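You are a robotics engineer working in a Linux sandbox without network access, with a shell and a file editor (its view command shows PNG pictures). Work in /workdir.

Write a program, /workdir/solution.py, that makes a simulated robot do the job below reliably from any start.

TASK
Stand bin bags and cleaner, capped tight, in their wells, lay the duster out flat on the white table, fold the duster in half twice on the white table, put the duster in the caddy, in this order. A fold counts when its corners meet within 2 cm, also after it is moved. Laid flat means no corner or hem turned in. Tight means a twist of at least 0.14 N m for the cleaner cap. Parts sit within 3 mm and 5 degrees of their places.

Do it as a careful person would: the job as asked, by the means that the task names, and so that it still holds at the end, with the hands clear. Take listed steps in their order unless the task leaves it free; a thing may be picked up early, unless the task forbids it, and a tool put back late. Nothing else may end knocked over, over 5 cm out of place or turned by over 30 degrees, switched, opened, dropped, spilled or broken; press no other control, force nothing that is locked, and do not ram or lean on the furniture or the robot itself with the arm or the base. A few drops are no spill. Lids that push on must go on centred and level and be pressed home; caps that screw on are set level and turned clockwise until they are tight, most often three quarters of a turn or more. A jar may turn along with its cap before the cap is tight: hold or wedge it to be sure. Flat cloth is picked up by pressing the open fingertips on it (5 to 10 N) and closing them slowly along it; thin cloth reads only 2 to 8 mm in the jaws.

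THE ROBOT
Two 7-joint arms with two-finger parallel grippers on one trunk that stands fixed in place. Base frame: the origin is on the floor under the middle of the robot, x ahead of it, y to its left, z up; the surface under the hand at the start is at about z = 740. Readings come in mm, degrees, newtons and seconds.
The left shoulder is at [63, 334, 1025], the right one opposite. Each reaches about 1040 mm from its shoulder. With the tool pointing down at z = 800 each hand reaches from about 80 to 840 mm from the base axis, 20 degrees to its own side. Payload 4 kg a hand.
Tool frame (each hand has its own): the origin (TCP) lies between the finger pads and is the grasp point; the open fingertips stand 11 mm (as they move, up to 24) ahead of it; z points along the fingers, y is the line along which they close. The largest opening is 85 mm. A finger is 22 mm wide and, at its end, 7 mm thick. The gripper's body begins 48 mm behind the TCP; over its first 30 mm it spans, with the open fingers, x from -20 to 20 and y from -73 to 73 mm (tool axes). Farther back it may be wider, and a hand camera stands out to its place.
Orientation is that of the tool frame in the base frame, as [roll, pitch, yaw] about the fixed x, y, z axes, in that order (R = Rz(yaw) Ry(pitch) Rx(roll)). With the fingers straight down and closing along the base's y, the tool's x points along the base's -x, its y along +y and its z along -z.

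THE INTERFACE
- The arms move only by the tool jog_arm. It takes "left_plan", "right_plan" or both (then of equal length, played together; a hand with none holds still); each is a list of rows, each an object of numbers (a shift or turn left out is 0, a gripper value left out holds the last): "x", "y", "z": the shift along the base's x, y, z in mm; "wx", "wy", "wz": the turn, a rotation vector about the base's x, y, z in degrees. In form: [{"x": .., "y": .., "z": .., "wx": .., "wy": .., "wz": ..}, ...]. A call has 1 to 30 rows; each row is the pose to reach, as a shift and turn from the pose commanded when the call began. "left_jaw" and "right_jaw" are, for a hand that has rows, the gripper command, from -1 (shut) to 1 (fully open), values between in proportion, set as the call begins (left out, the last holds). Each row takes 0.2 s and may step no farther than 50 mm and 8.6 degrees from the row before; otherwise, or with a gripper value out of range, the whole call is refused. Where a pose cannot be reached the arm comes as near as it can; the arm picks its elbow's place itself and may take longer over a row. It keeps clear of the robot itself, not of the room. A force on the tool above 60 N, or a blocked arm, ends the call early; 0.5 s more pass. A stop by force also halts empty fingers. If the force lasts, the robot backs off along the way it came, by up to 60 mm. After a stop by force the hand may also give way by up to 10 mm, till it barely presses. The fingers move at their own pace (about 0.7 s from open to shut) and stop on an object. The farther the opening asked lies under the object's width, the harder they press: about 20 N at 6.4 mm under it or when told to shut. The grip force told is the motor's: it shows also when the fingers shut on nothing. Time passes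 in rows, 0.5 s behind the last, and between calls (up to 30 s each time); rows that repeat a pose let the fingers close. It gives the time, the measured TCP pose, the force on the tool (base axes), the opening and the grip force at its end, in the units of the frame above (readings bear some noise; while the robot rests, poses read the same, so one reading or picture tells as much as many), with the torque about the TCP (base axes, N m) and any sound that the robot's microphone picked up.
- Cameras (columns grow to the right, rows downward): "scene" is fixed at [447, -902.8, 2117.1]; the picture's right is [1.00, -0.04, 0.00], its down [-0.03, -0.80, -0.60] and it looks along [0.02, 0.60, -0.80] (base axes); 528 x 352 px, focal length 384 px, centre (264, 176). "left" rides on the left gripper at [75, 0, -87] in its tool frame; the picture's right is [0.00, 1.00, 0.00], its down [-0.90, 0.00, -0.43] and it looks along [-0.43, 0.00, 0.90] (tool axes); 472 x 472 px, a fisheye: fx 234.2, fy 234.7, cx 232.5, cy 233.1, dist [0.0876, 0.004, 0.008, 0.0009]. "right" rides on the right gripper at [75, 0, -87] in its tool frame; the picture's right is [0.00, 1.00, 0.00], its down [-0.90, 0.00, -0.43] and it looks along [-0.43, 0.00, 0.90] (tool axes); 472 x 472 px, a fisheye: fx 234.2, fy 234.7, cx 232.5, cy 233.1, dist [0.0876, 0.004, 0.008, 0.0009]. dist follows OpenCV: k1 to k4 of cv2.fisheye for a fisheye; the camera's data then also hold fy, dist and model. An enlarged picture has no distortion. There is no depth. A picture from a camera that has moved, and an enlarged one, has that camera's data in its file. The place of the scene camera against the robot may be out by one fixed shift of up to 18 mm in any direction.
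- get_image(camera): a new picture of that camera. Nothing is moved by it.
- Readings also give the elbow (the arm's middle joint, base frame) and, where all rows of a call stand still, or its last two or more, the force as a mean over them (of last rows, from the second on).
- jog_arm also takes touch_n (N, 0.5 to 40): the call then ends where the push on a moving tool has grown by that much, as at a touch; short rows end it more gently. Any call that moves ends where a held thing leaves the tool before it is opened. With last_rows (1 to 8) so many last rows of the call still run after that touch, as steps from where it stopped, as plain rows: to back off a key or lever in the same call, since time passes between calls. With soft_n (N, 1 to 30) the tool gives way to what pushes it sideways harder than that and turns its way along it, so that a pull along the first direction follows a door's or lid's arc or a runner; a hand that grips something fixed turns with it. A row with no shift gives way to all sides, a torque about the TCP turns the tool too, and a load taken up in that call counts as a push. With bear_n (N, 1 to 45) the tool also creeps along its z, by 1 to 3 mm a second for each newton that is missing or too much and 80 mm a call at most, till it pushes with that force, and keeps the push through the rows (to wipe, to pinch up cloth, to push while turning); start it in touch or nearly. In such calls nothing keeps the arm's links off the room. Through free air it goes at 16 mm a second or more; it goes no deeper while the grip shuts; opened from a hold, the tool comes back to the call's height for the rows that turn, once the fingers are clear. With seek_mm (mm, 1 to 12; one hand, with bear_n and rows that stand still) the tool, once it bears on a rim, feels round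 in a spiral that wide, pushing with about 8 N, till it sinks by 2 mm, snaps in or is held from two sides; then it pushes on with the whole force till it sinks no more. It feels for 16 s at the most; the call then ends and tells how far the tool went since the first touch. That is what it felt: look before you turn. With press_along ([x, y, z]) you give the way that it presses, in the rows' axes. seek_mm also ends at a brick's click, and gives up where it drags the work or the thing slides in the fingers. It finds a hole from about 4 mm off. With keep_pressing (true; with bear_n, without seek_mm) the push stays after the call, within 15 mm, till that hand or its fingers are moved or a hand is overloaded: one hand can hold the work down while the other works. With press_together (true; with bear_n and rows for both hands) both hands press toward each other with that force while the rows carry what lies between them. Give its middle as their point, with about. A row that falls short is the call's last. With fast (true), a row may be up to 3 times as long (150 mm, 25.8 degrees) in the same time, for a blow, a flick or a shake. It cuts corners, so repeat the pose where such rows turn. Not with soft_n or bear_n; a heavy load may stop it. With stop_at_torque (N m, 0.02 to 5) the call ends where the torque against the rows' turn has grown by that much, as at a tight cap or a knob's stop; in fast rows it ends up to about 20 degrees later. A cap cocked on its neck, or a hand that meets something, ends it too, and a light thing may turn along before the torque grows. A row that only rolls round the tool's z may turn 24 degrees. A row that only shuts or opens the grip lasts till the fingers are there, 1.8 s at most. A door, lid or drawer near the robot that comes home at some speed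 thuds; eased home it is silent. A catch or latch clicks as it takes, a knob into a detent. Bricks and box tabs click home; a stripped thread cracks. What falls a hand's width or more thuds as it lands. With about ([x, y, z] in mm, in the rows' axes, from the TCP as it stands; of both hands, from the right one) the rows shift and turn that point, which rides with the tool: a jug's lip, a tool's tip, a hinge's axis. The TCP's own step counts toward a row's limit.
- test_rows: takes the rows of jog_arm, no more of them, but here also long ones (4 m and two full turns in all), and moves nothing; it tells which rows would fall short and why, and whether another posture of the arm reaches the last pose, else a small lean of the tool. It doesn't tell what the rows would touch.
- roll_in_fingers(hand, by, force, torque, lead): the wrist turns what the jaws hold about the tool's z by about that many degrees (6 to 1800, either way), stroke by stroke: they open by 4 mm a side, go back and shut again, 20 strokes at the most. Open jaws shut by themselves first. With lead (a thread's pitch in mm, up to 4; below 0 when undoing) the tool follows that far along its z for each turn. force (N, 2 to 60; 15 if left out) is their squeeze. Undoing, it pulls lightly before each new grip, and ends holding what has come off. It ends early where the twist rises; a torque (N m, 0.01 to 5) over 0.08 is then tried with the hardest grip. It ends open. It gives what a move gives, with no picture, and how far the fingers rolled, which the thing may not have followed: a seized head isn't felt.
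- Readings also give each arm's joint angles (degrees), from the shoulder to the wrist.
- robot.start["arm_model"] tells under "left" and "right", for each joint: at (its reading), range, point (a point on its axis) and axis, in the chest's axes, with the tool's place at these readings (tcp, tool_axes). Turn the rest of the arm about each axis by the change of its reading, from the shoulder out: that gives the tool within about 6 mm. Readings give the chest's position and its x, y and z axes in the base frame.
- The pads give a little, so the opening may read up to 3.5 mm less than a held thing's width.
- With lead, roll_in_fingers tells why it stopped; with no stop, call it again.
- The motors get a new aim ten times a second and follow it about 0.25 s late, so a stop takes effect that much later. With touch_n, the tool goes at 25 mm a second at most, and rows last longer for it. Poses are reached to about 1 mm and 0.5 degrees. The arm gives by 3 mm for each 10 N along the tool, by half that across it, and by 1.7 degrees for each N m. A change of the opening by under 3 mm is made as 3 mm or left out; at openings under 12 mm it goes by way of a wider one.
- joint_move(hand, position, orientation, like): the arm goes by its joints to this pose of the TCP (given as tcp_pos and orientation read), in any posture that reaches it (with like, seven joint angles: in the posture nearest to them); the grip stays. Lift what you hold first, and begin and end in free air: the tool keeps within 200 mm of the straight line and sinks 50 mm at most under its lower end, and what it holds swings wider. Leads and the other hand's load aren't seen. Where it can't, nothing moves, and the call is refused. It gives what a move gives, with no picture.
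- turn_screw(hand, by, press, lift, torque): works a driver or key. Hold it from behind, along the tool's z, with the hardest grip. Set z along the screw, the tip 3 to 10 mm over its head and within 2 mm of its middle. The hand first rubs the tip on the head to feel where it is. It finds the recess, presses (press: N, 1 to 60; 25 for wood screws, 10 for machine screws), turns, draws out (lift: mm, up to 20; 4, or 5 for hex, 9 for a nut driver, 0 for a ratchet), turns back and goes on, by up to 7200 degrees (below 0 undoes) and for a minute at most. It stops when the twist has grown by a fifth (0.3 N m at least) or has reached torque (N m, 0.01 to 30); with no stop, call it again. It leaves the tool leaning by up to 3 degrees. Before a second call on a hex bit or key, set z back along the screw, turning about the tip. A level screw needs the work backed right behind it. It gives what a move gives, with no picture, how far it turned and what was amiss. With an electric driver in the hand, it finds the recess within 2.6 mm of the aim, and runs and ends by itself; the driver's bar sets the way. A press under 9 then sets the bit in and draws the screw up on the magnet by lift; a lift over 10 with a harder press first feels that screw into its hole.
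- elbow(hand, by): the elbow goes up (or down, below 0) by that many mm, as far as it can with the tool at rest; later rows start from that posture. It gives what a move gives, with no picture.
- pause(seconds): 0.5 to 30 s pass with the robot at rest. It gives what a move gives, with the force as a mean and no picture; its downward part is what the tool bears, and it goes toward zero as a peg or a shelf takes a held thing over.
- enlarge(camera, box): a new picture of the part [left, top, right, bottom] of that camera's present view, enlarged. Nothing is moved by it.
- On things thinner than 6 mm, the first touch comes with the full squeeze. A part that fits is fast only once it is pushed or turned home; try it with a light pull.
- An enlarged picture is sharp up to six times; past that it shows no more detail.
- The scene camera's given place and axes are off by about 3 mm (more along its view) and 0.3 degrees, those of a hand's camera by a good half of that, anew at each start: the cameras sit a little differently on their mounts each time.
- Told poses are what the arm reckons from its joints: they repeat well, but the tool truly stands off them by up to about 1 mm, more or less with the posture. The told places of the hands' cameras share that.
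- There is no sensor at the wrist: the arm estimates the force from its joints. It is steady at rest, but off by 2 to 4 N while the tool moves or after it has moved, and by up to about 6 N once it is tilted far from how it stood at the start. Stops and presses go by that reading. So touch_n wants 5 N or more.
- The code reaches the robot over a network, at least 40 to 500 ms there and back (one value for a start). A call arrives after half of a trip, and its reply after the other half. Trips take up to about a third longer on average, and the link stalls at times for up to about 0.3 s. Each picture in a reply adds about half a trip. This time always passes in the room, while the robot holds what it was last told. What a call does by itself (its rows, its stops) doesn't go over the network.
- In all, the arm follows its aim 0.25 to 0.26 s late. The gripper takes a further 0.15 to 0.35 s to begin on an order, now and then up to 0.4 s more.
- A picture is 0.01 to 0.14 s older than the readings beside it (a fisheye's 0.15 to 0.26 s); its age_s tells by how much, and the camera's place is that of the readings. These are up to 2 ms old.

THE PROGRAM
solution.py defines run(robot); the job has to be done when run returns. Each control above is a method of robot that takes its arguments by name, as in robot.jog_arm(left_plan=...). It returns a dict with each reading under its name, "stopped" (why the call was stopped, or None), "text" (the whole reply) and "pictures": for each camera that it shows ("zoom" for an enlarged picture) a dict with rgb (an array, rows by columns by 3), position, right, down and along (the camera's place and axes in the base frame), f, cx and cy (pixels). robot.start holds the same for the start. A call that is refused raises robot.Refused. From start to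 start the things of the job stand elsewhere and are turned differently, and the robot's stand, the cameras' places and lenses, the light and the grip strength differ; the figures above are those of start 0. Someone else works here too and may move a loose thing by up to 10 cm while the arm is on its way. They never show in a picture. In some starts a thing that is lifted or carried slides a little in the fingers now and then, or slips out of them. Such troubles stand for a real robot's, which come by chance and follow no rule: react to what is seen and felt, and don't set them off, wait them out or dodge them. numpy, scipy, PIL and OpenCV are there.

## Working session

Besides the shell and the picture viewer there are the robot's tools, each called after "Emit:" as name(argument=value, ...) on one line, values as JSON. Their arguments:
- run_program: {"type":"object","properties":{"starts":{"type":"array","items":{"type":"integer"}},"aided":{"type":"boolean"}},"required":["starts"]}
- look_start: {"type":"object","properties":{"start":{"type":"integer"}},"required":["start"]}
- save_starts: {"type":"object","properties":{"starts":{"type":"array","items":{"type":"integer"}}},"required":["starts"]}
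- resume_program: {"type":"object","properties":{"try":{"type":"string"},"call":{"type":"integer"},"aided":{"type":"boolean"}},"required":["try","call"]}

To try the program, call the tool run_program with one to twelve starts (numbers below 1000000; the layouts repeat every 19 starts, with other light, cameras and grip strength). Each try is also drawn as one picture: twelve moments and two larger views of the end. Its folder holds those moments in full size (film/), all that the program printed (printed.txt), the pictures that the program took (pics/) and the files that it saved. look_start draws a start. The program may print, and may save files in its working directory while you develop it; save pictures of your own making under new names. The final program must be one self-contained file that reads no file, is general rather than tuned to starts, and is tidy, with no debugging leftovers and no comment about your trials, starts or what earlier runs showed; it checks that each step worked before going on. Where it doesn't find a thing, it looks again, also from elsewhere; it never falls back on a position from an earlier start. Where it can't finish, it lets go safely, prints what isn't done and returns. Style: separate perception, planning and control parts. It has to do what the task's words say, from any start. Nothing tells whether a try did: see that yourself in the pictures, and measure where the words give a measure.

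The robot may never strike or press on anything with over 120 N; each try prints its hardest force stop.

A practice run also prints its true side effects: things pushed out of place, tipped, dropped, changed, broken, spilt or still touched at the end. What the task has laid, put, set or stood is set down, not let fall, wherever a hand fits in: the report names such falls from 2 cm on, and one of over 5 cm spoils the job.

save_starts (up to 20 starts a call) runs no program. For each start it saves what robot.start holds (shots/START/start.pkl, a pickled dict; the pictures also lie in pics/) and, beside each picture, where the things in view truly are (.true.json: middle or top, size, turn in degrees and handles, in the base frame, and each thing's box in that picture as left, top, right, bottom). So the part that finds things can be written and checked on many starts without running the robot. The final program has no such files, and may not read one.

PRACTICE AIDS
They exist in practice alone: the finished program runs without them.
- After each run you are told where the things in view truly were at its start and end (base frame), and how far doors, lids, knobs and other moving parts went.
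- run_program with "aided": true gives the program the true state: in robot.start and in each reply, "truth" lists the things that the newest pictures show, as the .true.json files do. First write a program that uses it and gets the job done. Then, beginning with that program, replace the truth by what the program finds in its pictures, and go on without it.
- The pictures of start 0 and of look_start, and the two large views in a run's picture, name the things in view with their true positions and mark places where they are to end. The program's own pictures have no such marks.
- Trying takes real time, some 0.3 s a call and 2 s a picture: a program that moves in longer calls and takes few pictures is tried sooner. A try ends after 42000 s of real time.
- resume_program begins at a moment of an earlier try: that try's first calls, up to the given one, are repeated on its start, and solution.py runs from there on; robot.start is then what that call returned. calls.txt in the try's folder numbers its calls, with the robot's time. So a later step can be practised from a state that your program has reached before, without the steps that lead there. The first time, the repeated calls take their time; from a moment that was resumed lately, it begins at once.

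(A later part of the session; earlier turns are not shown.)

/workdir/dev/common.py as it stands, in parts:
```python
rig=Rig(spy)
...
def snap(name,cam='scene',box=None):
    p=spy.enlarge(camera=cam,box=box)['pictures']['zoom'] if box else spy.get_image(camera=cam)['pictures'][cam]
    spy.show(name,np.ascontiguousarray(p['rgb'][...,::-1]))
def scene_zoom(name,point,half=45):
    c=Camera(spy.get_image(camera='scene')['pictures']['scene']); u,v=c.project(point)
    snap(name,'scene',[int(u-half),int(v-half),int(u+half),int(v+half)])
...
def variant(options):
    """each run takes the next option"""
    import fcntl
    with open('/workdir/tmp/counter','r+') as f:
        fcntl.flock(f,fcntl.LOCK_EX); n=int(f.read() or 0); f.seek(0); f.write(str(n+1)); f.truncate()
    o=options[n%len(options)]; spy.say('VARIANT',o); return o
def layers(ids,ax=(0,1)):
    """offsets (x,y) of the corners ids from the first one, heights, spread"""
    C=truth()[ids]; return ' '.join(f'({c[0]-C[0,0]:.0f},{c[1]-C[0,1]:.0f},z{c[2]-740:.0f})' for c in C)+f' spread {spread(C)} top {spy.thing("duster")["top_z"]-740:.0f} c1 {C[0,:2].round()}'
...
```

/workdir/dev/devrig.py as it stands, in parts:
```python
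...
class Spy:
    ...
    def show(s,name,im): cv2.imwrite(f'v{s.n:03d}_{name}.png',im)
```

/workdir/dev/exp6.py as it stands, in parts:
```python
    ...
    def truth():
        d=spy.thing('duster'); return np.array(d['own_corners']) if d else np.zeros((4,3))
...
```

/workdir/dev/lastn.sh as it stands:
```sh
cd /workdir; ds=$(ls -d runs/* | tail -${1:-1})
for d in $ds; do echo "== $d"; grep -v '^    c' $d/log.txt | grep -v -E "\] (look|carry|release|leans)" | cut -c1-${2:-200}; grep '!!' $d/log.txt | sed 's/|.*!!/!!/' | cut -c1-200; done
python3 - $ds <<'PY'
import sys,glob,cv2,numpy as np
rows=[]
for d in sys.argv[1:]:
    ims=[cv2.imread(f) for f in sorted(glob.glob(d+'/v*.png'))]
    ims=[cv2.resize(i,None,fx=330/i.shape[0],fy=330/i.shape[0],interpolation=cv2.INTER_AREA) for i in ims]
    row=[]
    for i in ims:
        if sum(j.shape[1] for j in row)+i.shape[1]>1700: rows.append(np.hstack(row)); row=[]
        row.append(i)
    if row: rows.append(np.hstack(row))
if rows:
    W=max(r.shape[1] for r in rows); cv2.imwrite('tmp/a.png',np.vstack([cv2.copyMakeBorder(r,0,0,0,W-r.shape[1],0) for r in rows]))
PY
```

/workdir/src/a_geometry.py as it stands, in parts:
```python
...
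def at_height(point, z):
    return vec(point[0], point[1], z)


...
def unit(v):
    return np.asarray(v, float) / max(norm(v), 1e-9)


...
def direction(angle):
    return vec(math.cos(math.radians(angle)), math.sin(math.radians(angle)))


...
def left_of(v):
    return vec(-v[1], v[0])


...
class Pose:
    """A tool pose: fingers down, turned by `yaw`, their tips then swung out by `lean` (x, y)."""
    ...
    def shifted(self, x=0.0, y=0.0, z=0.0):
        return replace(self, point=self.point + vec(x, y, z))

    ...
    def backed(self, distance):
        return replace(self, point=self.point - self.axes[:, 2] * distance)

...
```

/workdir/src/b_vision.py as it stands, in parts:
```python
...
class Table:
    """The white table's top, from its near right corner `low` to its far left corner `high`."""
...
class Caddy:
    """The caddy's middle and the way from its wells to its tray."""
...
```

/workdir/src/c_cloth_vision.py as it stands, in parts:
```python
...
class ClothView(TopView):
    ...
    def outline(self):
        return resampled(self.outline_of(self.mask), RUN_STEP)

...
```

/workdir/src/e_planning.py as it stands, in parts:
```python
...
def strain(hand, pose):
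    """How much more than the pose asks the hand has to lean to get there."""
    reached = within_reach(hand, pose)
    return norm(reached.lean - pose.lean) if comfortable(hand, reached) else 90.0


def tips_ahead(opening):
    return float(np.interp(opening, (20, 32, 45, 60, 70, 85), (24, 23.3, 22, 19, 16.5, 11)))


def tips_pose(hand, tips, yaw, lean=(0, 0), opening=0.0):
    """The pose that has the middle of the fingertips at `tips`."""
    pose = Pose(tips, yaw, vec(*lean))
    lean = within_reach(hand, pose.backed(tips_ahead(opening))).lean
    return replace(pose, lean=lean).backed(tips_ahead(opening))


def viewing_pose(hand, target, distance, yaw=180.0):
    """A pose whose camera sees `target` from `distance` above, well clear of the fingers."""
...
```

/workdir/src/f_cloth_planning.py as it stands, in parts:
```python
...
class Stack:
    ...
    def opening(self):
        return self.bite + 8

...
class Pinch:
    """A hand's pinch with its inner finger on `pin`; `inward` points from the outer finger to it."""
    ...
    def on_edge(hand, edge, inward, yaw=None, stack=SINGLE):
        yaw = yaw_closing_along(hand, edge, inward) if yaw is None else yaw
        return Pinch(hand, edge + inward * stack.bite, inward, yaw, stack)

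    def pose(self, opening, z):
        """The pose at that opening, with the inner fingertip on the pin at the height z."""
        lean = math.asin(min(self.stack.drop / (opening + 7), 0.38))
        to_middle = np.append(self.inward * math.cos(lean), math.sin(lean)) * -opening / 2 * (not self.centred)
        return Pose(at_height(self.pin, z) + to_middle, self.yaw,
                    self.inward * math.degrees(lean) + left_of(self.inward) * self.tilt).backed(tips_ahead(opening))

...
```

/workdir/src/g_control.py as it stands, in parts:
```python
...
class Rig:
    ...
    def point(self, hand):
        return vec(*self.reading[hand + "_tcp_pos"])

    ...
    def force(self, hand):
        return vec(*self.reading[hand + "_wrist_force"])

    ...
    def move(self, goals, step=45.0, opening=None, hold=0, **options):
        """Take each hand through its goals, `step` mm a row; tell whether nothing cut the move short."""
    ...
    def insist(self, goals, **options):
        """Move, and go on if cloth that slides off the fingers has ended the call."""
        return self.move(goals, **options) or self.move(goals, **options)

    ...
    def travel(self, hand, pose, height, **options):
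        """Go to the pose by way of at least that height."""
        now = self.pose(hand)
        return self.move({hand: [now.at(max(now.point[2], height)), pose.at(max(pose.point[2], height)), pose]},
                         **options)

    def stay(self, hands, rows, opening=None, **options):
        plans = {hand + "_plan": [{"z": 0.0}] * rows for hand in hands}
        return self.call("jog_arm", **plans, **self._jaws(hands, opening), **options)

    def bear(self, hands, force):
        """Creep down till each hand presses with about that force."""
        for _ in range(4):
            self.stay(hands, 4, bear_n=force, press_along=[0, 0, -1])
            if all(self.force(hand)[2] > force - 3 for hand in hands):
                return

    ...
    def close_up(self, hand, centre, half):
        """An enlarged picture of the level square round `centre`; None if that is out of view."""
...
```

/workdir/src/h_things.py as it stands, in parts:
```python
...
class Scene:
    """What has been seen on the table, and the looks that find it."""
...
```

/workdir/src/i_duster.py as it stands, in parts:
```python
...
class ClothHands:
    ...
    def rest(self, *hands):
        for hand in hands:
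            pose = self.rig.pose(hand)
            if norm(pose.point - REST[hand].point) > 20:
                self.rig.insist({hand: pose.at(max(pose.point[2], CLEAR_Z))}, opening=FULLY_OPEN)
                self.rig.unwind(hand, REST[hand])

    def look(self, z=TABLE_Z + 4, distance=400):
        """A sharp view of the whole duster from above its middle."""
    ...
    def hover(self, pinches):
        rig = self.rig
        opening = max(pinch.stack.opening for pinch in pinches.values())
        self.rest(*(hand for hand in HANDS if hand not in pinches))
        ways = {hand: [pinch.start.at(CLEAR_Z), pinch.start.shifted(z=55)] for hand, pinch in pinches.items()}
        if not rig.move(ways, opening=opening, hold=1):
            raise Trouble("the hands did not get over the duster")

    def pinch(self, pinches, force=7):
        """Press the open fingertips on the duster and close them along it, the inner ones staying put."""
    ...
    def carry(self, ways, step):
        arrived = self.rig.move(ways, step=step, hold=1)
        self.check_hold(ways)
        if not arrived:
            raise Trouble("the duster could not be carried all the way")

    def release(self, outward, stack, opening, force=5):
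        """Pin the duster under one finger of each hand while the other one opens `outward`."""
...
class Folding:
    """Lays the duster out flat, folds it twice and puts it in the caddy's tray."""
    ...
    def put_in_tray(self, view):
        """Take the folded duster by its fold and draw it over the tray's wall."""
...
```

Emit:
resume_program(try="044_start1", call=193, aided=true)

```text
start 1: the program ran to its end; ended at 418 s after 8 calls; force stops 0; side effects: bag roll on the floor; cloth green is still touched; picture: runs/055_start1/film.png
truly, at the start (base frame, mm): cleaner bottle middle [336.0, -506.0, 810.0], turned 162.0 degrees; bin bag roll middle [316.0, -121.0, 800.0], turned 118.0 degrees; cleaner cap middle [328.0, -226.0, 750.0], turned -66.0 degrees; duster middle [457.0, 269.0, 761.0], its own corners [[342.0, 227.0, 769.0], [453.0, 182.0, 748.0], [472.0, 230.0, 788.0], [485.0, 421.0, 743.0]], 31% lying open; white table top [540.0, -60.0, 740.0], turned -90.0 degrees; caddy top [520.0, -330.0, 744.0], turned -90.0 degrees; rag middle [471.0, -829.0, 752.0], its own corners [[425.0, -764.0, 743.0], [420.0, -775.0, 749.0], [398.0, -780.0, 743.0], [413.0, -769.0, 758.0]], 31% lying open; order thirteen bag middle [660.0, -800.0, 868.0], turned -87.0 degrees; order fifteen bag middle [660.0, -925.0, 868.0], turned -85.0 degrees
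truly, at the end (base frame, mm): cleaner bottle middle [336.0, -506.0, 810.0], turned 162.0 degrees; cleaner cap middle [328.0, -226.0, 750.0], turned -66.0 degrees; duster middle [463.0, 19.0, 747.0], its own corners [[395.0, -130.0, 745.0], [400.0, 168.0, 743.0], [397.0, 173.0, 748.0], [388.0, -124.0, 748.0]], 53% lying open; white table top [540.0, -60.0, 740.0], turned -90.0 degrees; caddy top [520.0, -330.0, 744.0], turned -90.0 degrees; caddy middle [520.0, -370.0, 762.0], turned -90.0 degrees
```

Emit:
resume_program(try="038_start1", call=152, aided=true)

```text
start 1: the program ran to its end; ended at 430 s after 50 calls; force stops 0; side effects: bag roll on the floor; picture: runs/056_start1/film.png
truly, at the start (base frame, mm): cleaner bottle middle [336.0, -506.0, 810.0], turned 162.0 degrees; bin bag roll middle [316.0, -121.0, 800.0], turned 118.0 degrees; cleaner cap middle [328.0, -226.0, 750.0], turned -66.0 degrees; duster middle [457.0, 269.0, 761.0], its own corners [[342.0, 227.0, 769.0], [453.0, 182.0, 748.0], [472.0, 230.0, 788.0], [485.0, 421.0, 743.0]], 31% lying open; white table top [540.0, -60.0, 740.0], turned -90.0 degrees; caddy top [520.0, -330.0, 744.0], turned -90.0 degrees; rag middle [471.0, -829.0, 752.0], its own corners [[425.0, -764.0, 743.0], [420.0, -775.0, 749.0], [398.0, -780.0, 743.0], [413.0, -769.0, 758.0]], 31% lying open; order thirteen bag middle [660.0, -800.0, 868.0], turned -87.0 degrees; order fifteen bag middle [660.0, -925.0, 868.0], turned -85.0 degrees
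truly, at the end (base frame, mm): cleaner bottle middle [336.0, -506.0, 810.0], turned 162.0 degrees; cleaner cap middle [328.0, -226.0, 750.0], turned -66.0 degrees; duster middle [384.0, 67.0, 754.0], its own corners [[312.0, 145.0, 751.0], [317.0, 121.0, 751.0], [316.0, 131.0, 743.0], [318.0, 124.0, 778.0]], 28% lying open; white table top [540.0, -60.0, 740.0], turned -90.0 degrees; caddy top [520.0, -330.0, 744.0], turned -90.0 degrees
```

```bash
cd /workdir && sh dev/lastn.sh 2
```

```text
== runs/055_start1
[8 t=418 r=51] pinch RAISED the duster is not between the fingers
[8 t=418 r=51] Traceback (most recent call last):
  File "/workdir/dev/exp6.py", line 30, in run
    exec(TRIALS,{**globals(),**locals()})
    ~~~~^^^^^^^^^^^^^^^^^^^^^^^^^^^^^^^^^
  File "<string>", line 7, in <module>
  File "<string>", line 195, in flip1c
  File "/workdir/dev/exp6.py", line 24, in g
    try: r=f(self,*a,**k)
           ~^^^^^^^^^^^^^
  File "/workdir/src/i_duster.py", line 71, in pinch
    self.check_hold(pinches)
    ~~~~~~~~~~~~~~~^^^^^^^^^
  File "/workdir/src/i_duster.py", line 83, in check_hold
    raise Trouble("the duster is not between the fingers")
sol.Trouble: the duster is not between the fingers

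== runs/056_start1
[8 t=340 r=42] pinch {'left': ([570.0, 92.0], 179, 269, 1, 4.3), 'right': ([564.0, -161.0], 179, 89, 1, 4.0)} [[563,-184,748],[568,112,755],[325,122,743],[319,-173,743]] open=0.87 top=773
[9 t=344 r=66] held ('left', '(44,-15,z20)', 'right', '(51,10,z12)')
[16 t=356 r=148] FOLD1 ('left', '(7,-12,z24)', 'right', '(-13,20,z31)')
[33 t=395 r=278] pinch {'left': ([435.0, -124.0], 86, 176, 2, 6.5), 'right': ([329.0, -118.0], 86, 356, 2, 6.5)} [[298,-112,789],[333,115,764],[327,127,743],[308,-120,753]] open=0.44 top=789
[35 t=399 r=333] held (0,0,z3) (2,-13,z18) (-1,-52,z59) (11,-61,z24) spread 62 top 64 c1 [323. 126.]
[43 t=412 r=468] FOLD2 (0,0,z3) (1,-10,z11) (-4,14,z11) (2,-7,z38) spread 25 top 45 c1 [316. 131.]
[50 t=428 r=490] END (0,0,z3) (1,-10,z11) (-4,14,z11) (2,-7,z38) spread 25 top 45 c1 [316. 131.]
```

View /workdir/tmp/a.png

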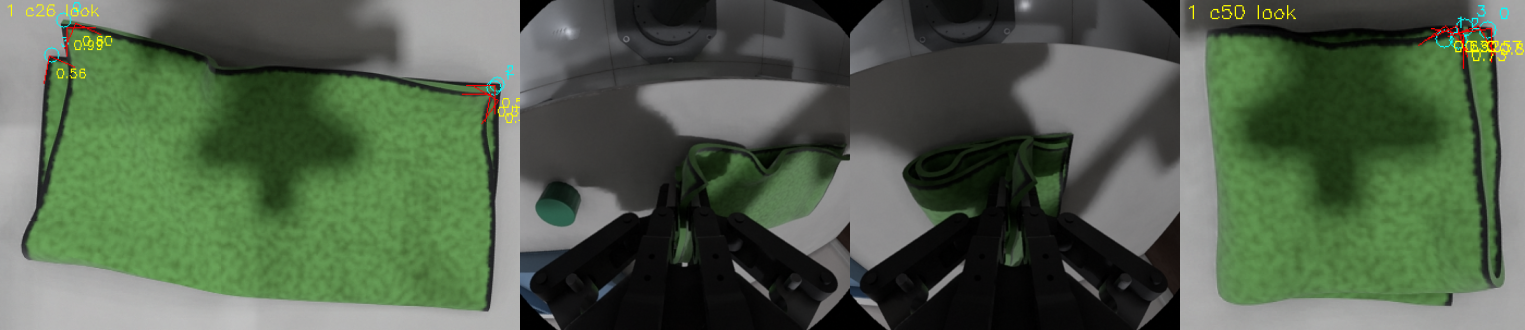

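```bash
cd /workdir && sed -i "s/if spy.thing('duster')\['lies_open'\]:/if spy.thing('duster')['lies_open']>0.8:/" tmp/trials.py && cat tmp/trials.py && ls runs | tail -3
```

```text
exec(open('/workdir/dev/common.py').read())
sc=Scene(rig); sc.table=Table(vec(250,-662),vec(830,538)); sc.caddy=Caddy(vec(521,-371),vec(0,1))
fo=Folding(rig,sc); hands=fo.hands; hands.centre=vec(470,0)
rig.stay(['right'],1); C=truth()
if spy.thing('duster')['lies_open']>0.8:
    o=order(C); ids=[o[0],o[3],o[2],o[1]]; c=C[[o[1],o[2],o[3],o[0]]][:,:2]
    flip1c(c,skew=0,conv=26); v=hands.look(z=TABLE_Z+10,distance=300)
    flip2(); v=hands.look(z=TABLE_Z+14,distance=300); spy.say('END',layers(ids))
else:
    ids=[3,0,1,2]; spy.say(pairs())
    flip2b(60,-60); v=hands.look(z=TABLE_Z+14,distance=300); spy.say('END',layers(ids))
054_start1
055_start1
056_start1
```

Emit:
resume_program(try="044_start1", call=193, aided=true)

```text
start 1: the program ran to its end; ended at 422 s after 10 calls; force stops 0; side effects: bag roll on the floor; picture: runs/057_start1/film.png
truly, at the start (base frame, mm): cleaner bottle middle [336.0, -506.0, 810.0], turned 162.0 degrees; bin bag roll middle [316.0, -121.0, 800.0], turned 118.0 degrees; cleaner cap middle [328.0, -226.0, 750.0], turned -66.0 degrees; duster middle [457.0, 269.0, 761.0], its own corners [[342.0, 227.0, 769.0], [453.0, 182.0, 748.0], [472.0, 230.0, 788.0], [485.0, 421.0, 743.0]], 31% lying open; white table top [540.0, -60.0, 740.0], turned -90.0 degrees; caddy top [520.0, -330.0, 744.0], turned -90.0 degrees; rag middle [471.0, -829.0, 752.0], its own corners [[425.0, -764.0, 743.0], [420.0, -775.0, 749.0], [398.0, -780.0, 743.0], [413.0, -769.0, 758.0]], 31% lying open; order thirteen bag middle [660.0, -800.0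, 868.0], turned -87.0 degrees; order fifteen bag middle [660.0, -925.0, 868.0], turned -85.0 degrees
truly, at the end (base frame, mm): cleaner bottle middle [336.0, -506.0, 810.0], turned 162.0 degrees; cleaner cap middle [328.0, -226.0, 750.0], turned -66.0 degrees; duster middle [511.0, 19.0, 746.0], its own corners [[443.0, -131.0, 746.0], [447.0, 168.0, 743.0], [445.0, 171.0, 748.0], [438.0, -125.0, 747.0]], 53% lying open; white table top [540.0, -60.0, 740.0], turned -90.0 degrees; caddy top [520.0, -330.0, 744.0], turned -90.0 degrees; caddy middle [520.0, -370.0, 762.0], turned -90.0 degrees
```

```bash
cd /workdir && sh dev/lastn.sh 1
```

```text
== runs/057_start1
[1 t=404 r=2] ('left', '(5,-6,z6)', 'right', '(2,-3,z3)')
[10 t=422 r=23] pinch RAISED the duster is not between the fingers
[10 t=422 r=23] Traceback (most recent call last):
  File "/workdir/dev/exp6.py", line 30, in run
    exec(TRIALS,{**globals(),**locals()})
    ~~~~^^^^^^^^^^^^^^^^^^^^^^^^^^^^^^^^^
  File "<string>", line 11, in <module>
  File "<string>", line 182, in flip2b
  File "/workdir/dev/exp6.py", line 24, in g
    try: r=f(self,*a,**k)
           ~^^^^^^^^^^^^^
  File "/workdir/src/i_duster.py", line 71, in pinch
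    self.check_hold(pinches)
    ~~~~~~~~~~~~~~~^^^^^^^^^
  File "/workdir/src/i_duster.py", line 83, in check_hold
    raise Trouble("the duster is not between the fingers")
sol.Trouble: the duster is not between the fingers
```

View /workdir/tmp/a.png

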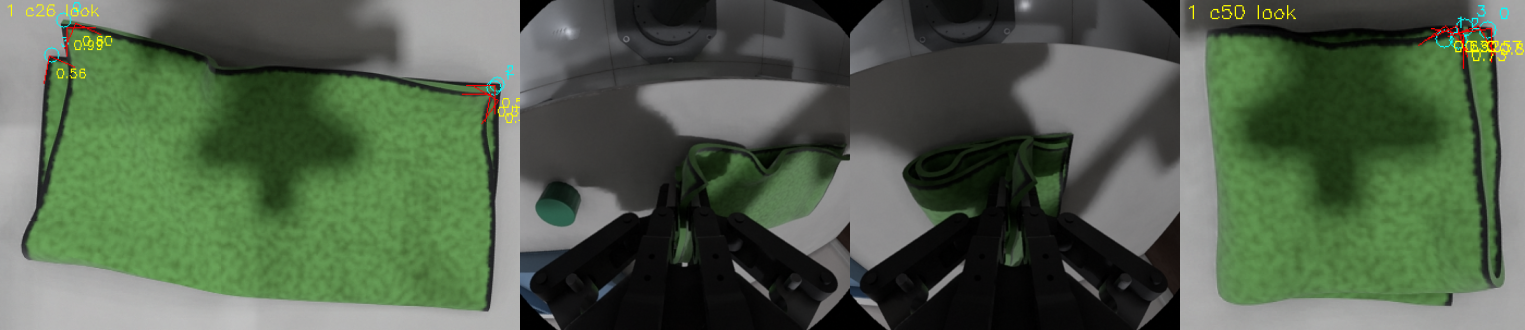

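```bash
cd /workdir && sed -i "s/ids=\[3,0,1,2\]; spy.say(pairs())/ids=[1,2,3,0]; spy.say(pairs())/" tmp/trials.py
```

```text
(no output)
```

Emit:
resume_program(try="044_start1", call=193, aided=true)

```text
start 1: the program ran to its end; ended at 450 s after 24 calls; force stops 0; side effects: bag roll on the floor; picture: runs/058_start1/film.png
truly, at the start (base frame, mm): cleaner bottle middle [336.0, -506.0, 810.0], turned 162.0 degrees; bin bag roll middle [316.0, -121.0, 800.0], turned 118.0 degrees; cleaner cap middle [328.0, -226.0, 750.0], turned -66.0 degrees; duster middle [457.0, 269.0, 761.0], its own corners [[342.0, 227.0, 769.0], [453.0, 182.0, 748.0], [472.0, 230.0, 788.0], [485.0, 421.0, 743.0]], 31% lying open; white table top [540.0, -60.0, 740.0], turned -90.0 degrees; caddy top [520.0, -330.0, 744.0], turned -90.0 degrees; rag middle [471.0, -829.0, 752.0], its own corners [[425.0, -764.0, 743.0], [420.0, -775.0, 749.0], [398.0, -780.0, 743.0], [413.0, -769.0, 758.0]], 31% lying open; order thirteen bag middle [660.0, -800.0, 868.0], turned -87.0 degrees; order fifteen bag middle [660.0, -925.0, 868.0], turned -85.0 degrees
truly, at the end (base frame, mm): cleaner bottle middle [336.0, -506.0, 810.0], turned 162.0 degrees; cleaner cap middle [328.0, -226.0, 750.0], turned -66.0 degrees; duster middle [511.0, 91.0, 753.0], its own corners [[449.0, 150.0, 773.0], [447.0, 164.0, 743.0], [445.0, 168.0, 748.0], [447.0, 165.0, 762.0]], 28% lying open; white table top [540.0, -60.0, 740.0], turned -90.0 degrees; caddy top [520.0, -330.0, 744.0], turned -90.0 degrees
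```

```bash
cd /workdir && sh dev/lastn.sh 1
```

```text
== runs/058_start1
[1 t=404 r=2] ('left', '(-2,3,z8)', 'right', '(-5,6,z7)')
[10 t=424 r=83] pinch {'left': ([504.0, -78.0], 89, 179, 2, 9.7)} [[464,-115,755],[446,162,743],[444,166,748],[456,-113,770]] open=0.46 top=781
[10 t=424 r=83] pinched ('left', '(-2,4,z8)', 'right', '(-8,2,z30)') 9.7
[11 t=429 r=124] held (0,0,z3) (-2,4,z8) (23,-44,z67) (21,-63,z62) spread 71 top 67 c1 [447. 164.] [ -0.97484513 -59.99288635]
[15 t=432 r=148] opened (0,0,z3) (-2,4,z8) (3,0,z26) (3,-47,z59) spread 51 top 59 c1 [447. 164.]
[16 t=434 r=160] backed (0,0,z3) (-2,4,z8) (0,1,z22) (2,-14,z33) spread 18 top 37 c1 [447. 164.]
[17 t=436 r=162] FOLD2 (0,0,z3) (-2,4,z8) (0,1,z22) (2,-14,z33) spread 18 top 37 c1 [447. 164.]
[24 t=449 r=183] END (0,0,z3) (-2,4,z8) (0,1,z22) (2,-14,z33) spread 18 top 37 c1 [447. 164.]
```

View /workdir/tmp/a.png

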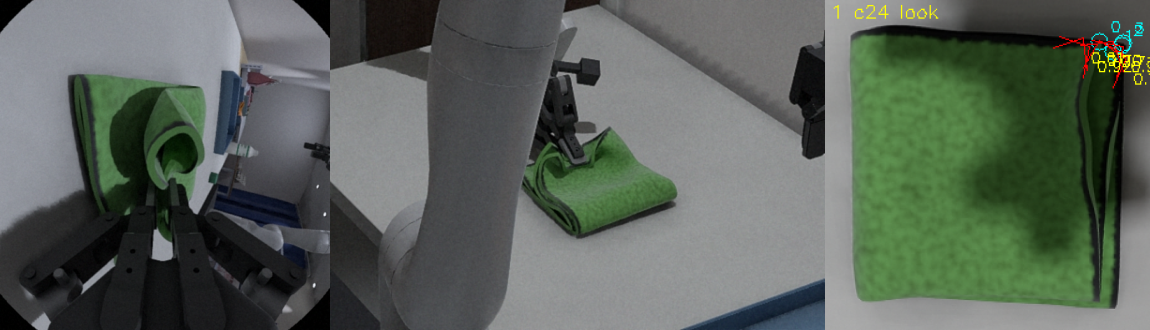

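```bash
cd /workdir && cat >> dev/common.py <<'EOF'
def side_pinch(v,inward,aside,stack,hand='right'):
    o=v.outline(); m=(o.min(0)+o.max(0))/2; u=left_of(inward); a=(o-m)@u; d=(o-m)@inward
    k=(np.abs(a)<45)&(d<0); sl,d0=np.polyfit(a[k],d[k],1)
    return Pinch.on_edge(hand,m+u*aside+inward*(d0+sl*aside),unit(inward-u*sl),stack=stack),m
def transfer(inward,aside=0,stack=FOURFOLD,lean=13,drop=8):
    v=hands.look(z=TABLE_Z+14,distance=300); p,m=side_pinch(v,inward,aside,stack)
    hands.hover({p.hand:p}); hands.pinch({p.hand:p},force=8); spy.say('  pinched',layers(ids),rig.opening(p.hand)); snap('pinched','right')
    T=p.inward; end=p.pin+sc.caddy.tray-m-T*12
    W=lambda o,L:{p.hand:[tips_pose(p.hand,at_height(o+T*a,TABLE_Z+z),p.yaw,T*l) for a,z,l in L]}
    hands.carry(W(p.pin,((20,80,13),(80,165,13))),step=30); spy.say('  hung',layers(ids)); scene_zoom('hung',rig.point('right'),35)
    hands.carry(W(end,((95,165,13),(110,116,lean))),step=[35,20]); spy.say('  over',layers(ids))
    hands.carry(W(end,((85,96,lean),(50,66,lean),(10,34,lean),(0,24,13))),step=20); spy.say('  laid',layers(ids))
    hands.centre=sc.caddy.tray
    hands.release({p.hand:-T},replace(FOURFOLD,drop=drop),60,force=7); spy.say('TRAY',layers(ids))
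EOF
cat > tmp/trials.py <<'EOF'
exec(open('/workdir/dev/common.py').read())
sc=Scene(rig); sc.table=Table(vec(250,-662),vec(830,538)); sc.caddy=Caddy(vec(521,-371),vec(0,1))
fo=Folding(rig,sc); hands=fo.hands; hands.centre=vec(510,90)
rig.stay(['right'],1); ids=[1,2,3,0]; spy.say(layers(ids))
V=variant([0,1,2])
if V==0: transfer(vec(-1,0))
elif V==1: transfer(vec(1,0),aside=35)
else:
    fo.put_in_tray(hands.look(z=TABLE_Z+14,distance=300)); spy.say('TRAY',layers(ids))
rig.travel('right',viewing_pose('right',at_height(sc.caddy.tray,760),260),900,opening=85,hold=1); snap('end','right',[130,130,340,340]); spy.say('END',layers(ids))
EOF
echo -n 0 > tmp/counter; sed -i 's/^if rows:/if not rows: cv2.imwrite("tmp\/a.png",np.zeros((20,20,3),np.uint8))\nif rows:/' dev/lastn.sh
```

```text
(no output)
```

Emit:
resume_program(try="058_start1", call=210, aided=true)

```text
start 1: the program ran to its end; ended at 492 s after 29 calls; force stops 0; side effects: bag roll on the floor; picture: runs/059_start1/film.png
truly, at the start (base frame, mm): cleaner bottle middle [336.0, -506.0, 810.0], turned 162.0 degrees; bin bag roll middle [316.0, -121.0, 800.0], turned 118.0 degrees; cleaner cap middle [328.0, -226.0, 750.0], turned -66.0 degrees; duster middle [457.0, 269.0, 761.0], its own corners [[342.0, 227.0, 769.0], [453.0, 182.0, 748.0], [472.0, 230.0, 788.0], [485.0, 421.0, 743.0]], 31% lying open; white table top [540.0, -60.0, 740.0], turned -90.0 degrees; caddy top [520.0, -330.0, 744.0], turned -90.0 degrees; rag middle [471.0, -829.0, 752.0], its own corners [[425.0, -764.0, 743.0], [420.0, -775.0, 749.0], [398.0, -780.0, 743.0], [413.0, -769.0, 758.0]], 31% lying open; order thirteen bag middle [660.0, -800.0, 868.0], turned -87.0 degrees; order fifteen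 bag middle [660.0, -925.0, 868.0], turned -85.0 degrees
truly, at the end (base frame, mm): cleaner bottle middle [336.0, -506.0, 810.0], turned 162.0 degrees; cleaner cap middle [328.0, -226.0, 750.0], turned -66.0 degrees; duster middle [527.0, -332.0, 760.0], its own corners [[476.0, -268.0, 785.0], [503.0, -293.0, 747.0], [468.0, -261.0, 748.0], [467.0, -262.0, 774.0]], 25% lying open; white table top [540.0, -60.0, 740.0], turned -90.0 degrees; caddy top [525.0, -330.0, 744.0], turned -90.0 degrees; caddy middle [524.0, -370.0, 762.0], turned -90.0 degrees
```

```bash
cd /workdir && tail -3 runs/058_start1/calls.txt | cut -c1-150; sh dev/lastn.sh 1
```

```text
215 448.9 s jog_arm
216 449.3 s get_image
217 450.0 s enlarge
== runs/059_start1
[1 t=438 r=2] (0,0,z3) (-2,4,z8) (0,1,z22) (2,-14,z33) spread 18 top 37 c1 [447. 164.]
[1 t=438 r=2] VARIANT 0
[15 t=466 r=113] pinch {'right': ([539.0, 94.0], 177, 267, 4, 10.8)} [[450,151,773],[449,167,743],[447,171,748],[449,167,762]] open=0.23 top=789
[15 t=466 r=113]   pinched (0,0,z3) (-2,4,z8) (0,0,z22) (1,-16,z33) spread 20 top 49 c1 [449. 167.] 10.8
[17 t=469 r=148]   hung (0,0,z22) (-25,27,z40) (-43,23,z47) (-61,26,z70) spread 66 top 194 c1 [503. 126.]
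[20 t=474 r=196]   over (0,0,z7) (-37,29,z7) (-61,23,z7) (-74,21,z26) spread 77 top 150 c1 [ 499. -293.]
[21 t=477 r=225]   laid (0,0,z7) (-39,29,z8) (-40,29,z35) (-30,25,z46) spread 49 top 55 c1 [ 499. -293.]
[27 t=488 r=318] TRAY (0,0,z7) (-35,32,z8) (-36,31,z34) (-27,25,z45) spread 48 top 57 c1 [ 503. -293.]
[29 t=492 r=325] END (0,0,z7) (-35,32,z8) (-36,31,z34) (-27,25,z45) spread 48 top 57 c1 [ 503. -293.]
```

```bash
cd /workdir && sh dev/lastn.sh 1 >/dev/null; cat tmp/counter
```

```text
1
```

View /workdir/tmp/a.png

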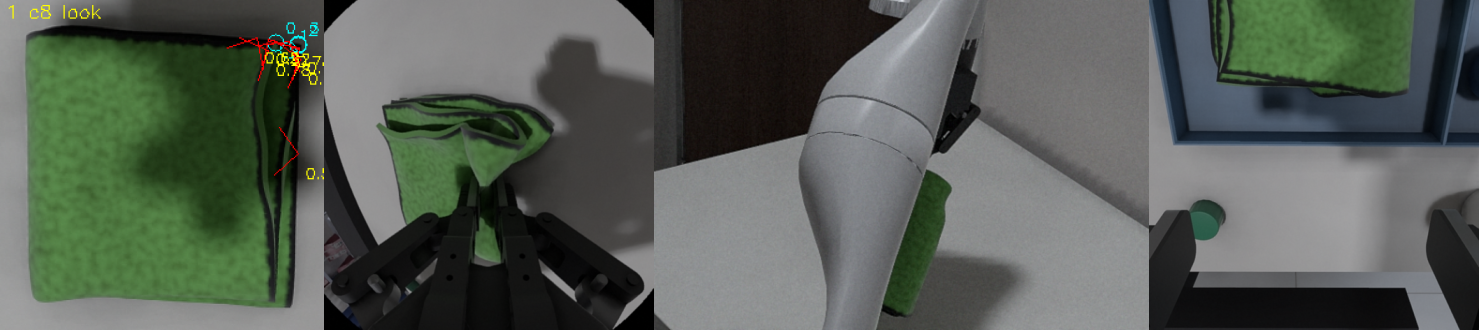

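Emit:
resume_program(try="058_start1", call=210, aided=true)

```text
start 1: the program ran to its end; ended at 494 s after 30 calls; force stops 0; side effects: bag roll on the floor; picture: runs/060_start1/film.png
truly, at the start (base frame, mm): cleaner bottle middle [336.0, -506.0, 810.0], turned 162.0 degrees; bin bag roll middle [316.0, -121.0, 800.0], turned 118.0 degrees; cleaner cap middle [328.0, -226.0, 750.0], turned -66.0 degrees; duster middle [457.0, 269.0, 761.0], its own corners [[342.0, 227.0, 769.0], [453.0, 182.0, 748.0], [472.0, 230.0, 788.0], [485.0, 421.0, 743.0]], 31% lying open; white table top [540.0, -60.0, 740.0], turned -90.0 degrees; caddy top [520.0, -330.0, 744.0], turned -90.0 degrees; rag middle [471.0, -829.0, 752.0], its own corners [[425.0, -764.0, 743.0], [420.0, -775.0, 749.0], [398.0, -780.0, 743.0], [413.0, -769.0, 758.0]], 31% lying open; order thirteen bag middle [660.0, -800.0, 868.0], turned -87.0 degrees; order fifteen bag middle [660.0, -925.0, 868.0], turned -85.0 degrees
truly, at the end (base frame, mm): cleaner bottle middle [336.0, -506.0, 810.0], turned 162.0 degrees; cleaner cap middle [328.0, -226.0, 750.0], turned -66.0 degrees; duster middle [518.0, -321.0, 759.0], its own corners [[442.0, -278.0, 777.0], [465.0, -257.0, 747.0], [446.0, -262.0, 747.0], [434.0, -266.0, 758.0]], 26% lying open; white table top [540.0, -60.0, 740.0], turned -90.0 degrees; caddy top [518.0, -330.0, 744.0], turned -90.0 degrees; caddy middle [518.0, -370.0, 762.0], turned -90.0 degrees
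```

Emit:
resume_program(try="058_start1", call=210, aided=true)

```text
start 1: the program ran to its end; ended at 485 s after 25 calls; force stops 0; side effects: bag roll on the floor; picture: runs/061_start1/film.png
truly, at the start (base frame, mm): cleaner bottle middle [336.0, -506.0, 810.0], turned 162.0 degrees; bin bag roll middle [316.0, -121.0, 800.0], turned 118.0 degrees; cleaner cap middle [328.0, -226.0, 750.0], turned -66.0 degrees; duster middle [457.0, 269.0, 761.0], its own corners [[342.0, 227.0, 769.0], [453.0, 182.0, 748.0], [472.0, 230.0, 788.0], [485.0, 421.0, 743.0]], 31% lying open; white table top [540.0, -60.0, 740.0], turned -90.0 degrees; caddy top [520.0, -330.0, 744.0], turned -90.0 degrees; rag middle [471.0, -829.0, 752.0], its own corners [[425.0, -764.0, 743.0], [420.0, -775.0, 749.0], [398.0, -780.0, 743.0], [413.0, -769.0, 758.0]], 31% lying open; order thirteen bag middle [660.0, -800.0, 868.0], turned -87.0 degrees; order fifteen bag middle [660.0, -925.0, 868.0], turned -85.0 degrees
truly, at the end (base frame, mm): cleaner bottle middle [336.0, -506.0, 810.0], turned 162.0 degrees; cleaner cap middle [328.0, -226.0, 750.0], turned -66.0 degrees; duster middle [516.0, -323.0, 757.0], its own corners [[444.0, -279.0, 777.0], [454.0, -242.0, 747.0], [451.0, -241.0, 752.0], [450.0, -256.0, 767.0]], 27% lying open; white table top [540.0, -60.0, 740.0], turned -90.0 degrees; caddy top [520.0, -330.0, 744.0], turned -90.0 degrees; caddy middle [520.0, -370.0, 762.0], turned -90.0 degrees
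```

```bash
cd /workdir && sh dev/lastn.sh 2
```

```text
== runs/060_start1
[1 t=438 r=2] (0,0,z3) (-2,4,z8) (0,1,z22) (2,-14,z33) spread 18 top 37 c1 [447. 164.]
[1 t=438 r=2] VARIANT 1
[16 t=466 r=132] pinch {'right': ([491.0, 123.0], -4, 266, 4, 13.7)} [[479,145,789],[478,150,749],[472,148,749],[467,153,778]] open=0.23 top=794
[16 t=466 r=132]   pinched (0,0,z9) (-6,-2,z9) (-11,3,z38) (1,-5,z49) spread 14 top 54 c1 [478. 150.] 13.7
[18 t=470 r=171]   hung (0,0,z155) (-7,-3,z156) (-8,3,z188) (5,-5,z196) spread 15 top 201 c1 [562. 147.]
[21 t=475 r=231]   over (0,0,z108) (-7,-2,z109) (-8,3,z141) (5,-4,z149) spread 15 top 154 c1 [ 587. -276.]
[22 t=478 r=264]   laid (0,0,z16) (-6,-2,z17) (-8,3,z50) (5,-5,z58) spread 15 top 62 c1 [ 477. -269.]
[28 t=489 r=382] TRAY (0,0,z7) (-19,-5,z7) (-31,-9,z18) (-23,-21,z37) spread 32 top 49 c1 [ 465. -257.]
[30 t=493 r=389] END (0,0,z7) (-19,-5,z7) (-31,-9,z18) (-23,-21,z37) spread 32 top 49 c1 [ 465. -257.]
== runs/061_start1
[1 t=438 r=2] (0,0,z3) (-2,4,z8) (0,1,z22) (2,-14,z33) spread 18 top 37 c1 [447. 164.]
[1 t=438 r=2] VARIANT 2
[15 t=464 r=120] pinch {'right': ([514.0, 65.0], 91, 181, 4, 14.8)} [[446,149,773],[443,164,743],[441,168,748],[442,164,762]] open=0.24 top=786
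[23 t=482 r=342] TRAY (0,0,z7) (-3,1,z12) (-4,-14,z27) (-10,-37,z37) spread 39 top 42 c1 [ 454. -242.]
[25 t=485 r=348] END (0,0,z7) (-3,1,z12) (-4,-14,z27) (-10,-37,z37) spread 39 top 42 c1 [ 454. -242.]
```

View /workdir/tmp/a.png

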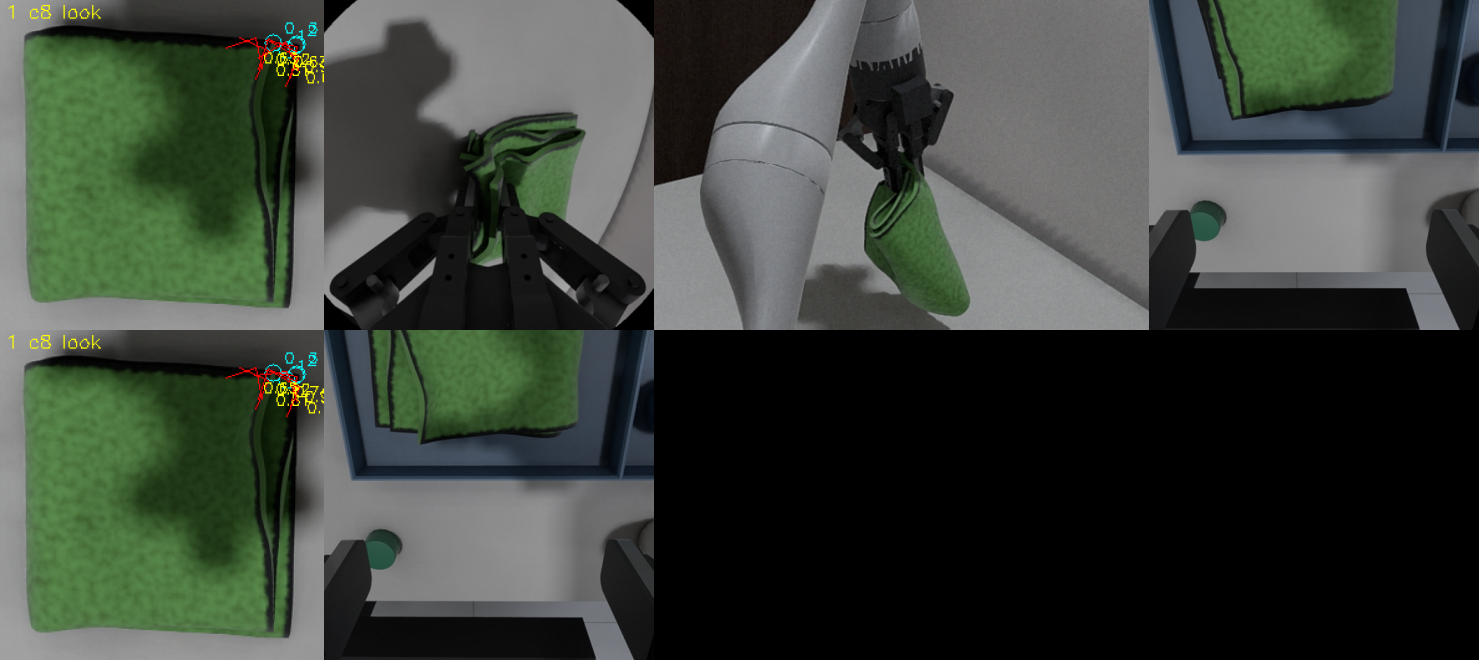

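```bash
cd /workdir && cat >> dev/common.py <<'EOF'
def slide_pack(overhang=40,y=370,force=5,hand='left'):
    c=truth()[ids[0]][:2]; m=c+vec(76,-68); shift=vec(sc.table.low[0]-overhang,y)-c
    P=lambda xy,z: tips_pose(hand,at_height(xy,z),180,opening=60)
    rig.travel(hand,P(m,TABLE_Z+50),880,opening=60); rig.move({hand:P(m,TABLE_Z+28)},step=10); rig.bear([hand],force)
    z=rig.pose(hand).backed(-tips_ahead(60)).point[2]; spy.say('  pressed',layers(ids),z)
    rig.move({hand:[P(m+shift*k,z) for k in (0.04,0.25,0.5,0.75,0.96,1)]},step=14,bear_n=force,press_along=[0,0,-1]); spy.say('  slid',layers(ids))
    rig.insist({hand:[rig.pose(hand).shifted(z=15),rig.pose(hand).shifted(z=100)]},step=[8,40]); spy.say('SLID',layers(ids),'asked',c+shift)
def edge_take(L=70,az=-65,grip=(22,-42),hand='left'):
    c=truth()[ids[0]][:2]; u=direction(az); yaw=(az-90)%360
    g=Pose(at_height(c+grip,TABLE_Z+11),yaw,u*L).backed(24); pre=g.shifted(*-u*65)
    rig.move({hand:[replace(pre.shifted(z=130),lean=u*L*0.6),pre.shifted(z=60),pre]},opening=60,hold=1); spy.say('  pre',rig.pose(hand),strain(hand,g)); snap('pre',hand)
    rig.move({hand:g},step=12,hold=1); spy.say('  in',layers(ids))
    rig.stay([hand],3,opening=0); spy.say('  shut',layers(ids),rig.opening(hand),rig.force(hand)); snap('shut',hand)
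    return u,yaw,c+grip
def edge_lay(u,yaw,p,L=62,hang=25,grip=(22,-42),hand='left',z_end=40):
    Q=lambda o,a,z,l: Pose(at_height(o+u*a,TABLE_Z+z),yaw,u*l).backed(24)
    hands.carry({hand:[Q(p,0,30,66),Q(p,15,85,52),Q(p,45,140,36),Q(p,65,195,hang)]},step=20); spy.say('  hung',layers(ids)); scene_zoom('hung',rig.point(hand)-vec(0,0,60),40)
    e=sc.caddy.tray+vec(-107+28,107-22)+grip
    hands.carry({hand:[Q(e,70,195,hang),Q(e,70,150,hang+5)]},step=[35,20]); spy.say('  over',layers(ids)); scene_zoom('over',rig.point(hand)-vec(0,0,60),40)
    hands.carry({hand:[Q(e,50,118,40),Q(e,22,80,52),Q(e,0,z_end,L)]},step=15); spy.say('  laid',layers(ids),rig.force(hand)); snap('laid',hand)
    rig.move({hand:rig.pose(hand).shifted(z=8)},opening=36,hold=2); spy.say('  opened',layers(ids),rig.force(hand))
    rig.insist({hand:rig.pose(hand).shifted(*-u*60,14)},step=8); spy.say('  backed',layers(ids))
    rig.insist({hand:rig.pose(hand).shifted(z=90)}); spy.say('TRAY',layers(ids))
EOF
cat > tmp/trials.py <<'EOF'
exec(open('/workdir/dev/common.py').read())
sc=Scene(rig); sc.table=Table(vec(250,-662),vec(830,538)); sc.caddy=Caddy(vec(521,-371),vec(0,1))
fo=Folding(rig,sc); hands=fo.hands; hands.centre=vec(510,90)
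rig.stay(['right'],1); ids=[1,2,3,0]; spy.say(layers(ids))
slide_pack(); edge_lay(*edge_take())
hands.rest('left')
rig.travel('right',viewing_pose('right',at_height(sc.caddy.tray,760),260),900,opening=85,hold=1); c=rig.close_up('right',at_height(sc.caddy.tray,760),120); spy.show('end',np.clip(c.rgb,0,255).astype(np.uint8)[...,::-1].copy()); spy.say('END',layers(ids))
EOF
```

```text
(no output)
```

Emit:
resume_program(try="058_start1", call=210, aided=true)

```text
start 1: the program ran to its end; ended at 466 s after 13 calls; force stops 1, the hardest at 64 N; side effects: bag roll on the floor; cloth green is still touched; picture: runs/062_start1/film.png
truly, at the start (base frame, mm): cleaner bottle middle [336.0, -506.0, 810.0], turned 162.0 degrees; bin bag roll middle [316.0, -121.0, 800.0], turned 118.0 degrees; cleaner cap middle [328.0, -226.0, 750.0], turned -66.0 degrees; duster middle [457.0, 269.0, 761.0], its own corners [[342.0, 227.0, 769.0], [453.0, 182.0, 748.0], [472.0, 230.0, 788.0], [485.0, 421.0, 743.0]], 31% lying open; white table top [540.0, -60.0, 740.0], turned -90.0 degrees; caddy top [520.0, -330.0, 744.0], turned -90.0 degrees; rag middle [471.0, -829.0, 752.0], its own corners [[425.0, -764.0, 743.0], [420.0, -775.0, 749.0], [398.0, -780.0, 743.0], [413.0, -769.0, 758.0]], 31% lying open; order thirteen bag middle [660.0, -800.0, 868.0], turned -87.0 degrees; order fifteen bag middle [660.0, -925.0, 868.0], turned -85.0 degrees
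truly, at the end (base frame, mm): cleaner bottle middle [336.0, -506.0, 810.0], turned 162.0 degrees; cleaner cap middle [328.0, -226.0, 750.0], turned -66.0 degrees; duster middle [271.0, 294.0, 746.0], its own corners [[200.0, 351.0, 747.0], [247.0, 357.0, 707.0], [242.0, 356.0, 725.0], [198.0, 360.0, 738.0]], 26% lying open; white table top [540.0, -60.0, 740.0], turned -90.0 degrees; caddy top [520.0, -330.0, 744.0], turned -90.0 degrees; caddy middle [520.0, -370.0, 762.0], turned -90.0 degrees
```

```bash
cd /workdir && sh dev/lastn.sh 1
```

```text
== runs/062_start1
[1 t=438 r=2] (0,0,z3) (-2,4,z8) (0,1,z22) (2,-14,z33) spread 18 top 37 c1 [447. 164.]
[5 t=446 r=37]   pressed (0,0,z3) (-2,4,z8) (0,1,z22) (2,-13,z31) spread 17 top 33 c1 [447. 164.] 758.1002315082987
[6 t=451 r=96]   slid (0,0,z-32) (-7,4,z-25) (-23,2,z-7) (-28,-10,z16) spread 30 top 33 c1 [237. 367.]
[7 t=453 r=108] SLID (0,0,z-34) (-9,5,z-27) (-26,2,z-12) (-32,-10,z5) spread 34 top 35 c1 [240. 367.] asked [210. 370.]
[8 t=458 r=116]   pre Pose(point=array([225.6, 403.8, 759.5]), yaw=204.70000000000002, lean=array([ 29.16712175, -63.41387079])) 0.0
[10 t=461 r=133]   in (0,0,z-34) (-10,-6,z-24) (-39,3,z-1) (-39,-9,z8) spread 40 top 35 c1 [246. 365.]
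[11 t=464 r=155]   shut (0,0,z-33) (-12,-5,z-24) (-46,4,z-3) (-45,-8,z15) spread 46 top 35 c1 [249. 364.] 58.7 [-52.3  22.4 -17.7]
[13 t=465 r=173] Traceback (most recent call last):
  File "/workdir/dev/exp6.py", line 30, in run
    exec(TRIALS,{**globals(),**locals()})
    ~~~~^^^^^^^^^^^^^^^^^^^^^^^^^^^^^^^^^
  File "<string>", line 5, in <module>
  File "<string>", line 230, in edge_lay
  File "/workdir/dev/exp6.py", line 24, in g
    try: r=f(self,*a,**k)
           ~^^^^^^^^^^^^^
  File "/workdir/src/i_duster.py", line 89, in carry
    raise Trouble("the duster could not be carried all the way")
sol.Trouble: the duster could not be carried all the way

    c13 t=465.4 jog_arm  !! stops so far: 1, the hardest at 64 N | stopped in row 2 (left hand): the force on the tool passed its limit at 64 N (the readings are from after the stop); the commanded po
```

View /workdir/tmp/a.png

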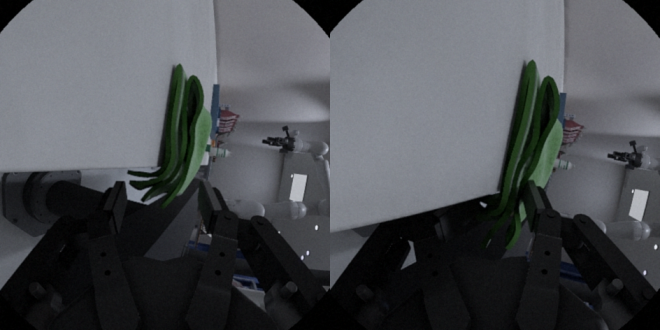

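```bash
cd /workdir && cat >> dev/common.py <<'EOF'
def edge_take(y,L=68,az=-75,deep=36,gap=5,hand='left'):
    u=direction(az); yaw=(az-90)%360; p=vec(sc.table.low[0]-11-gap,y-deep)
    g=Pose(at_height(p,TABLE_Z+9),yaw,u*L).backed(24); low=g.shifted(z=-6); pre=low.shifted(*-u*65)
    rig.move({hand:[replace(pre.shifted(z=130),lean=u*L*0.6),pre.shifted(z=60),pre]},opening=76,hold=1); spy.say('  pre',rig.pose(hand),strain(hand,g)); snap('pre',hand)
    rig.move({hand:low},step=12,hold=1,touch_n=10); spy.say('  in',layers(ids))
    rig.move({hand:g},opening=44,hold=1); spy.say('  half',layers(ids)); snap('half',hand)
    rig.stay([hand],3,opening=0); spy.say('  shut',layers(ids),rig.opening(hand),rig.force(hand)); snap('shut',hand)
    return u,yaw,p
EOF
cat > tmp/trials.py <<'EOF'
exec(open('/workdir/dev/common.py').read())
sc=Scene(rig); sc.table=Table(vec(250,-662),vec(830,538)); sc.caddy=Caddy(vec(521,-371),vec(0,1))
fo=Folding(rig,sc); hands=fo.hands; hands.centre=vec(510,90)
rig.stay(['right'],1); ids=[1,2,3,0]; spy.say(layers(ids))
slide_pack(overhang=28); edge_lay(*edge_take(368),grip=(12,-36))
hands.rest('left')
rig.travel('right',viewing_pose('right',at_height(sc.caddy.tray,760),260),900,opening=85,hold=1); c=rig.close_up('right',at_height(sc.caddy.tray,760),120); spy.show('end',np.clip(c.rgb,0,255).astype(np.uint8)[...,::-1].copy()); spy.say('END',layers(ids))
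EOF
```

```text
(no output)
```

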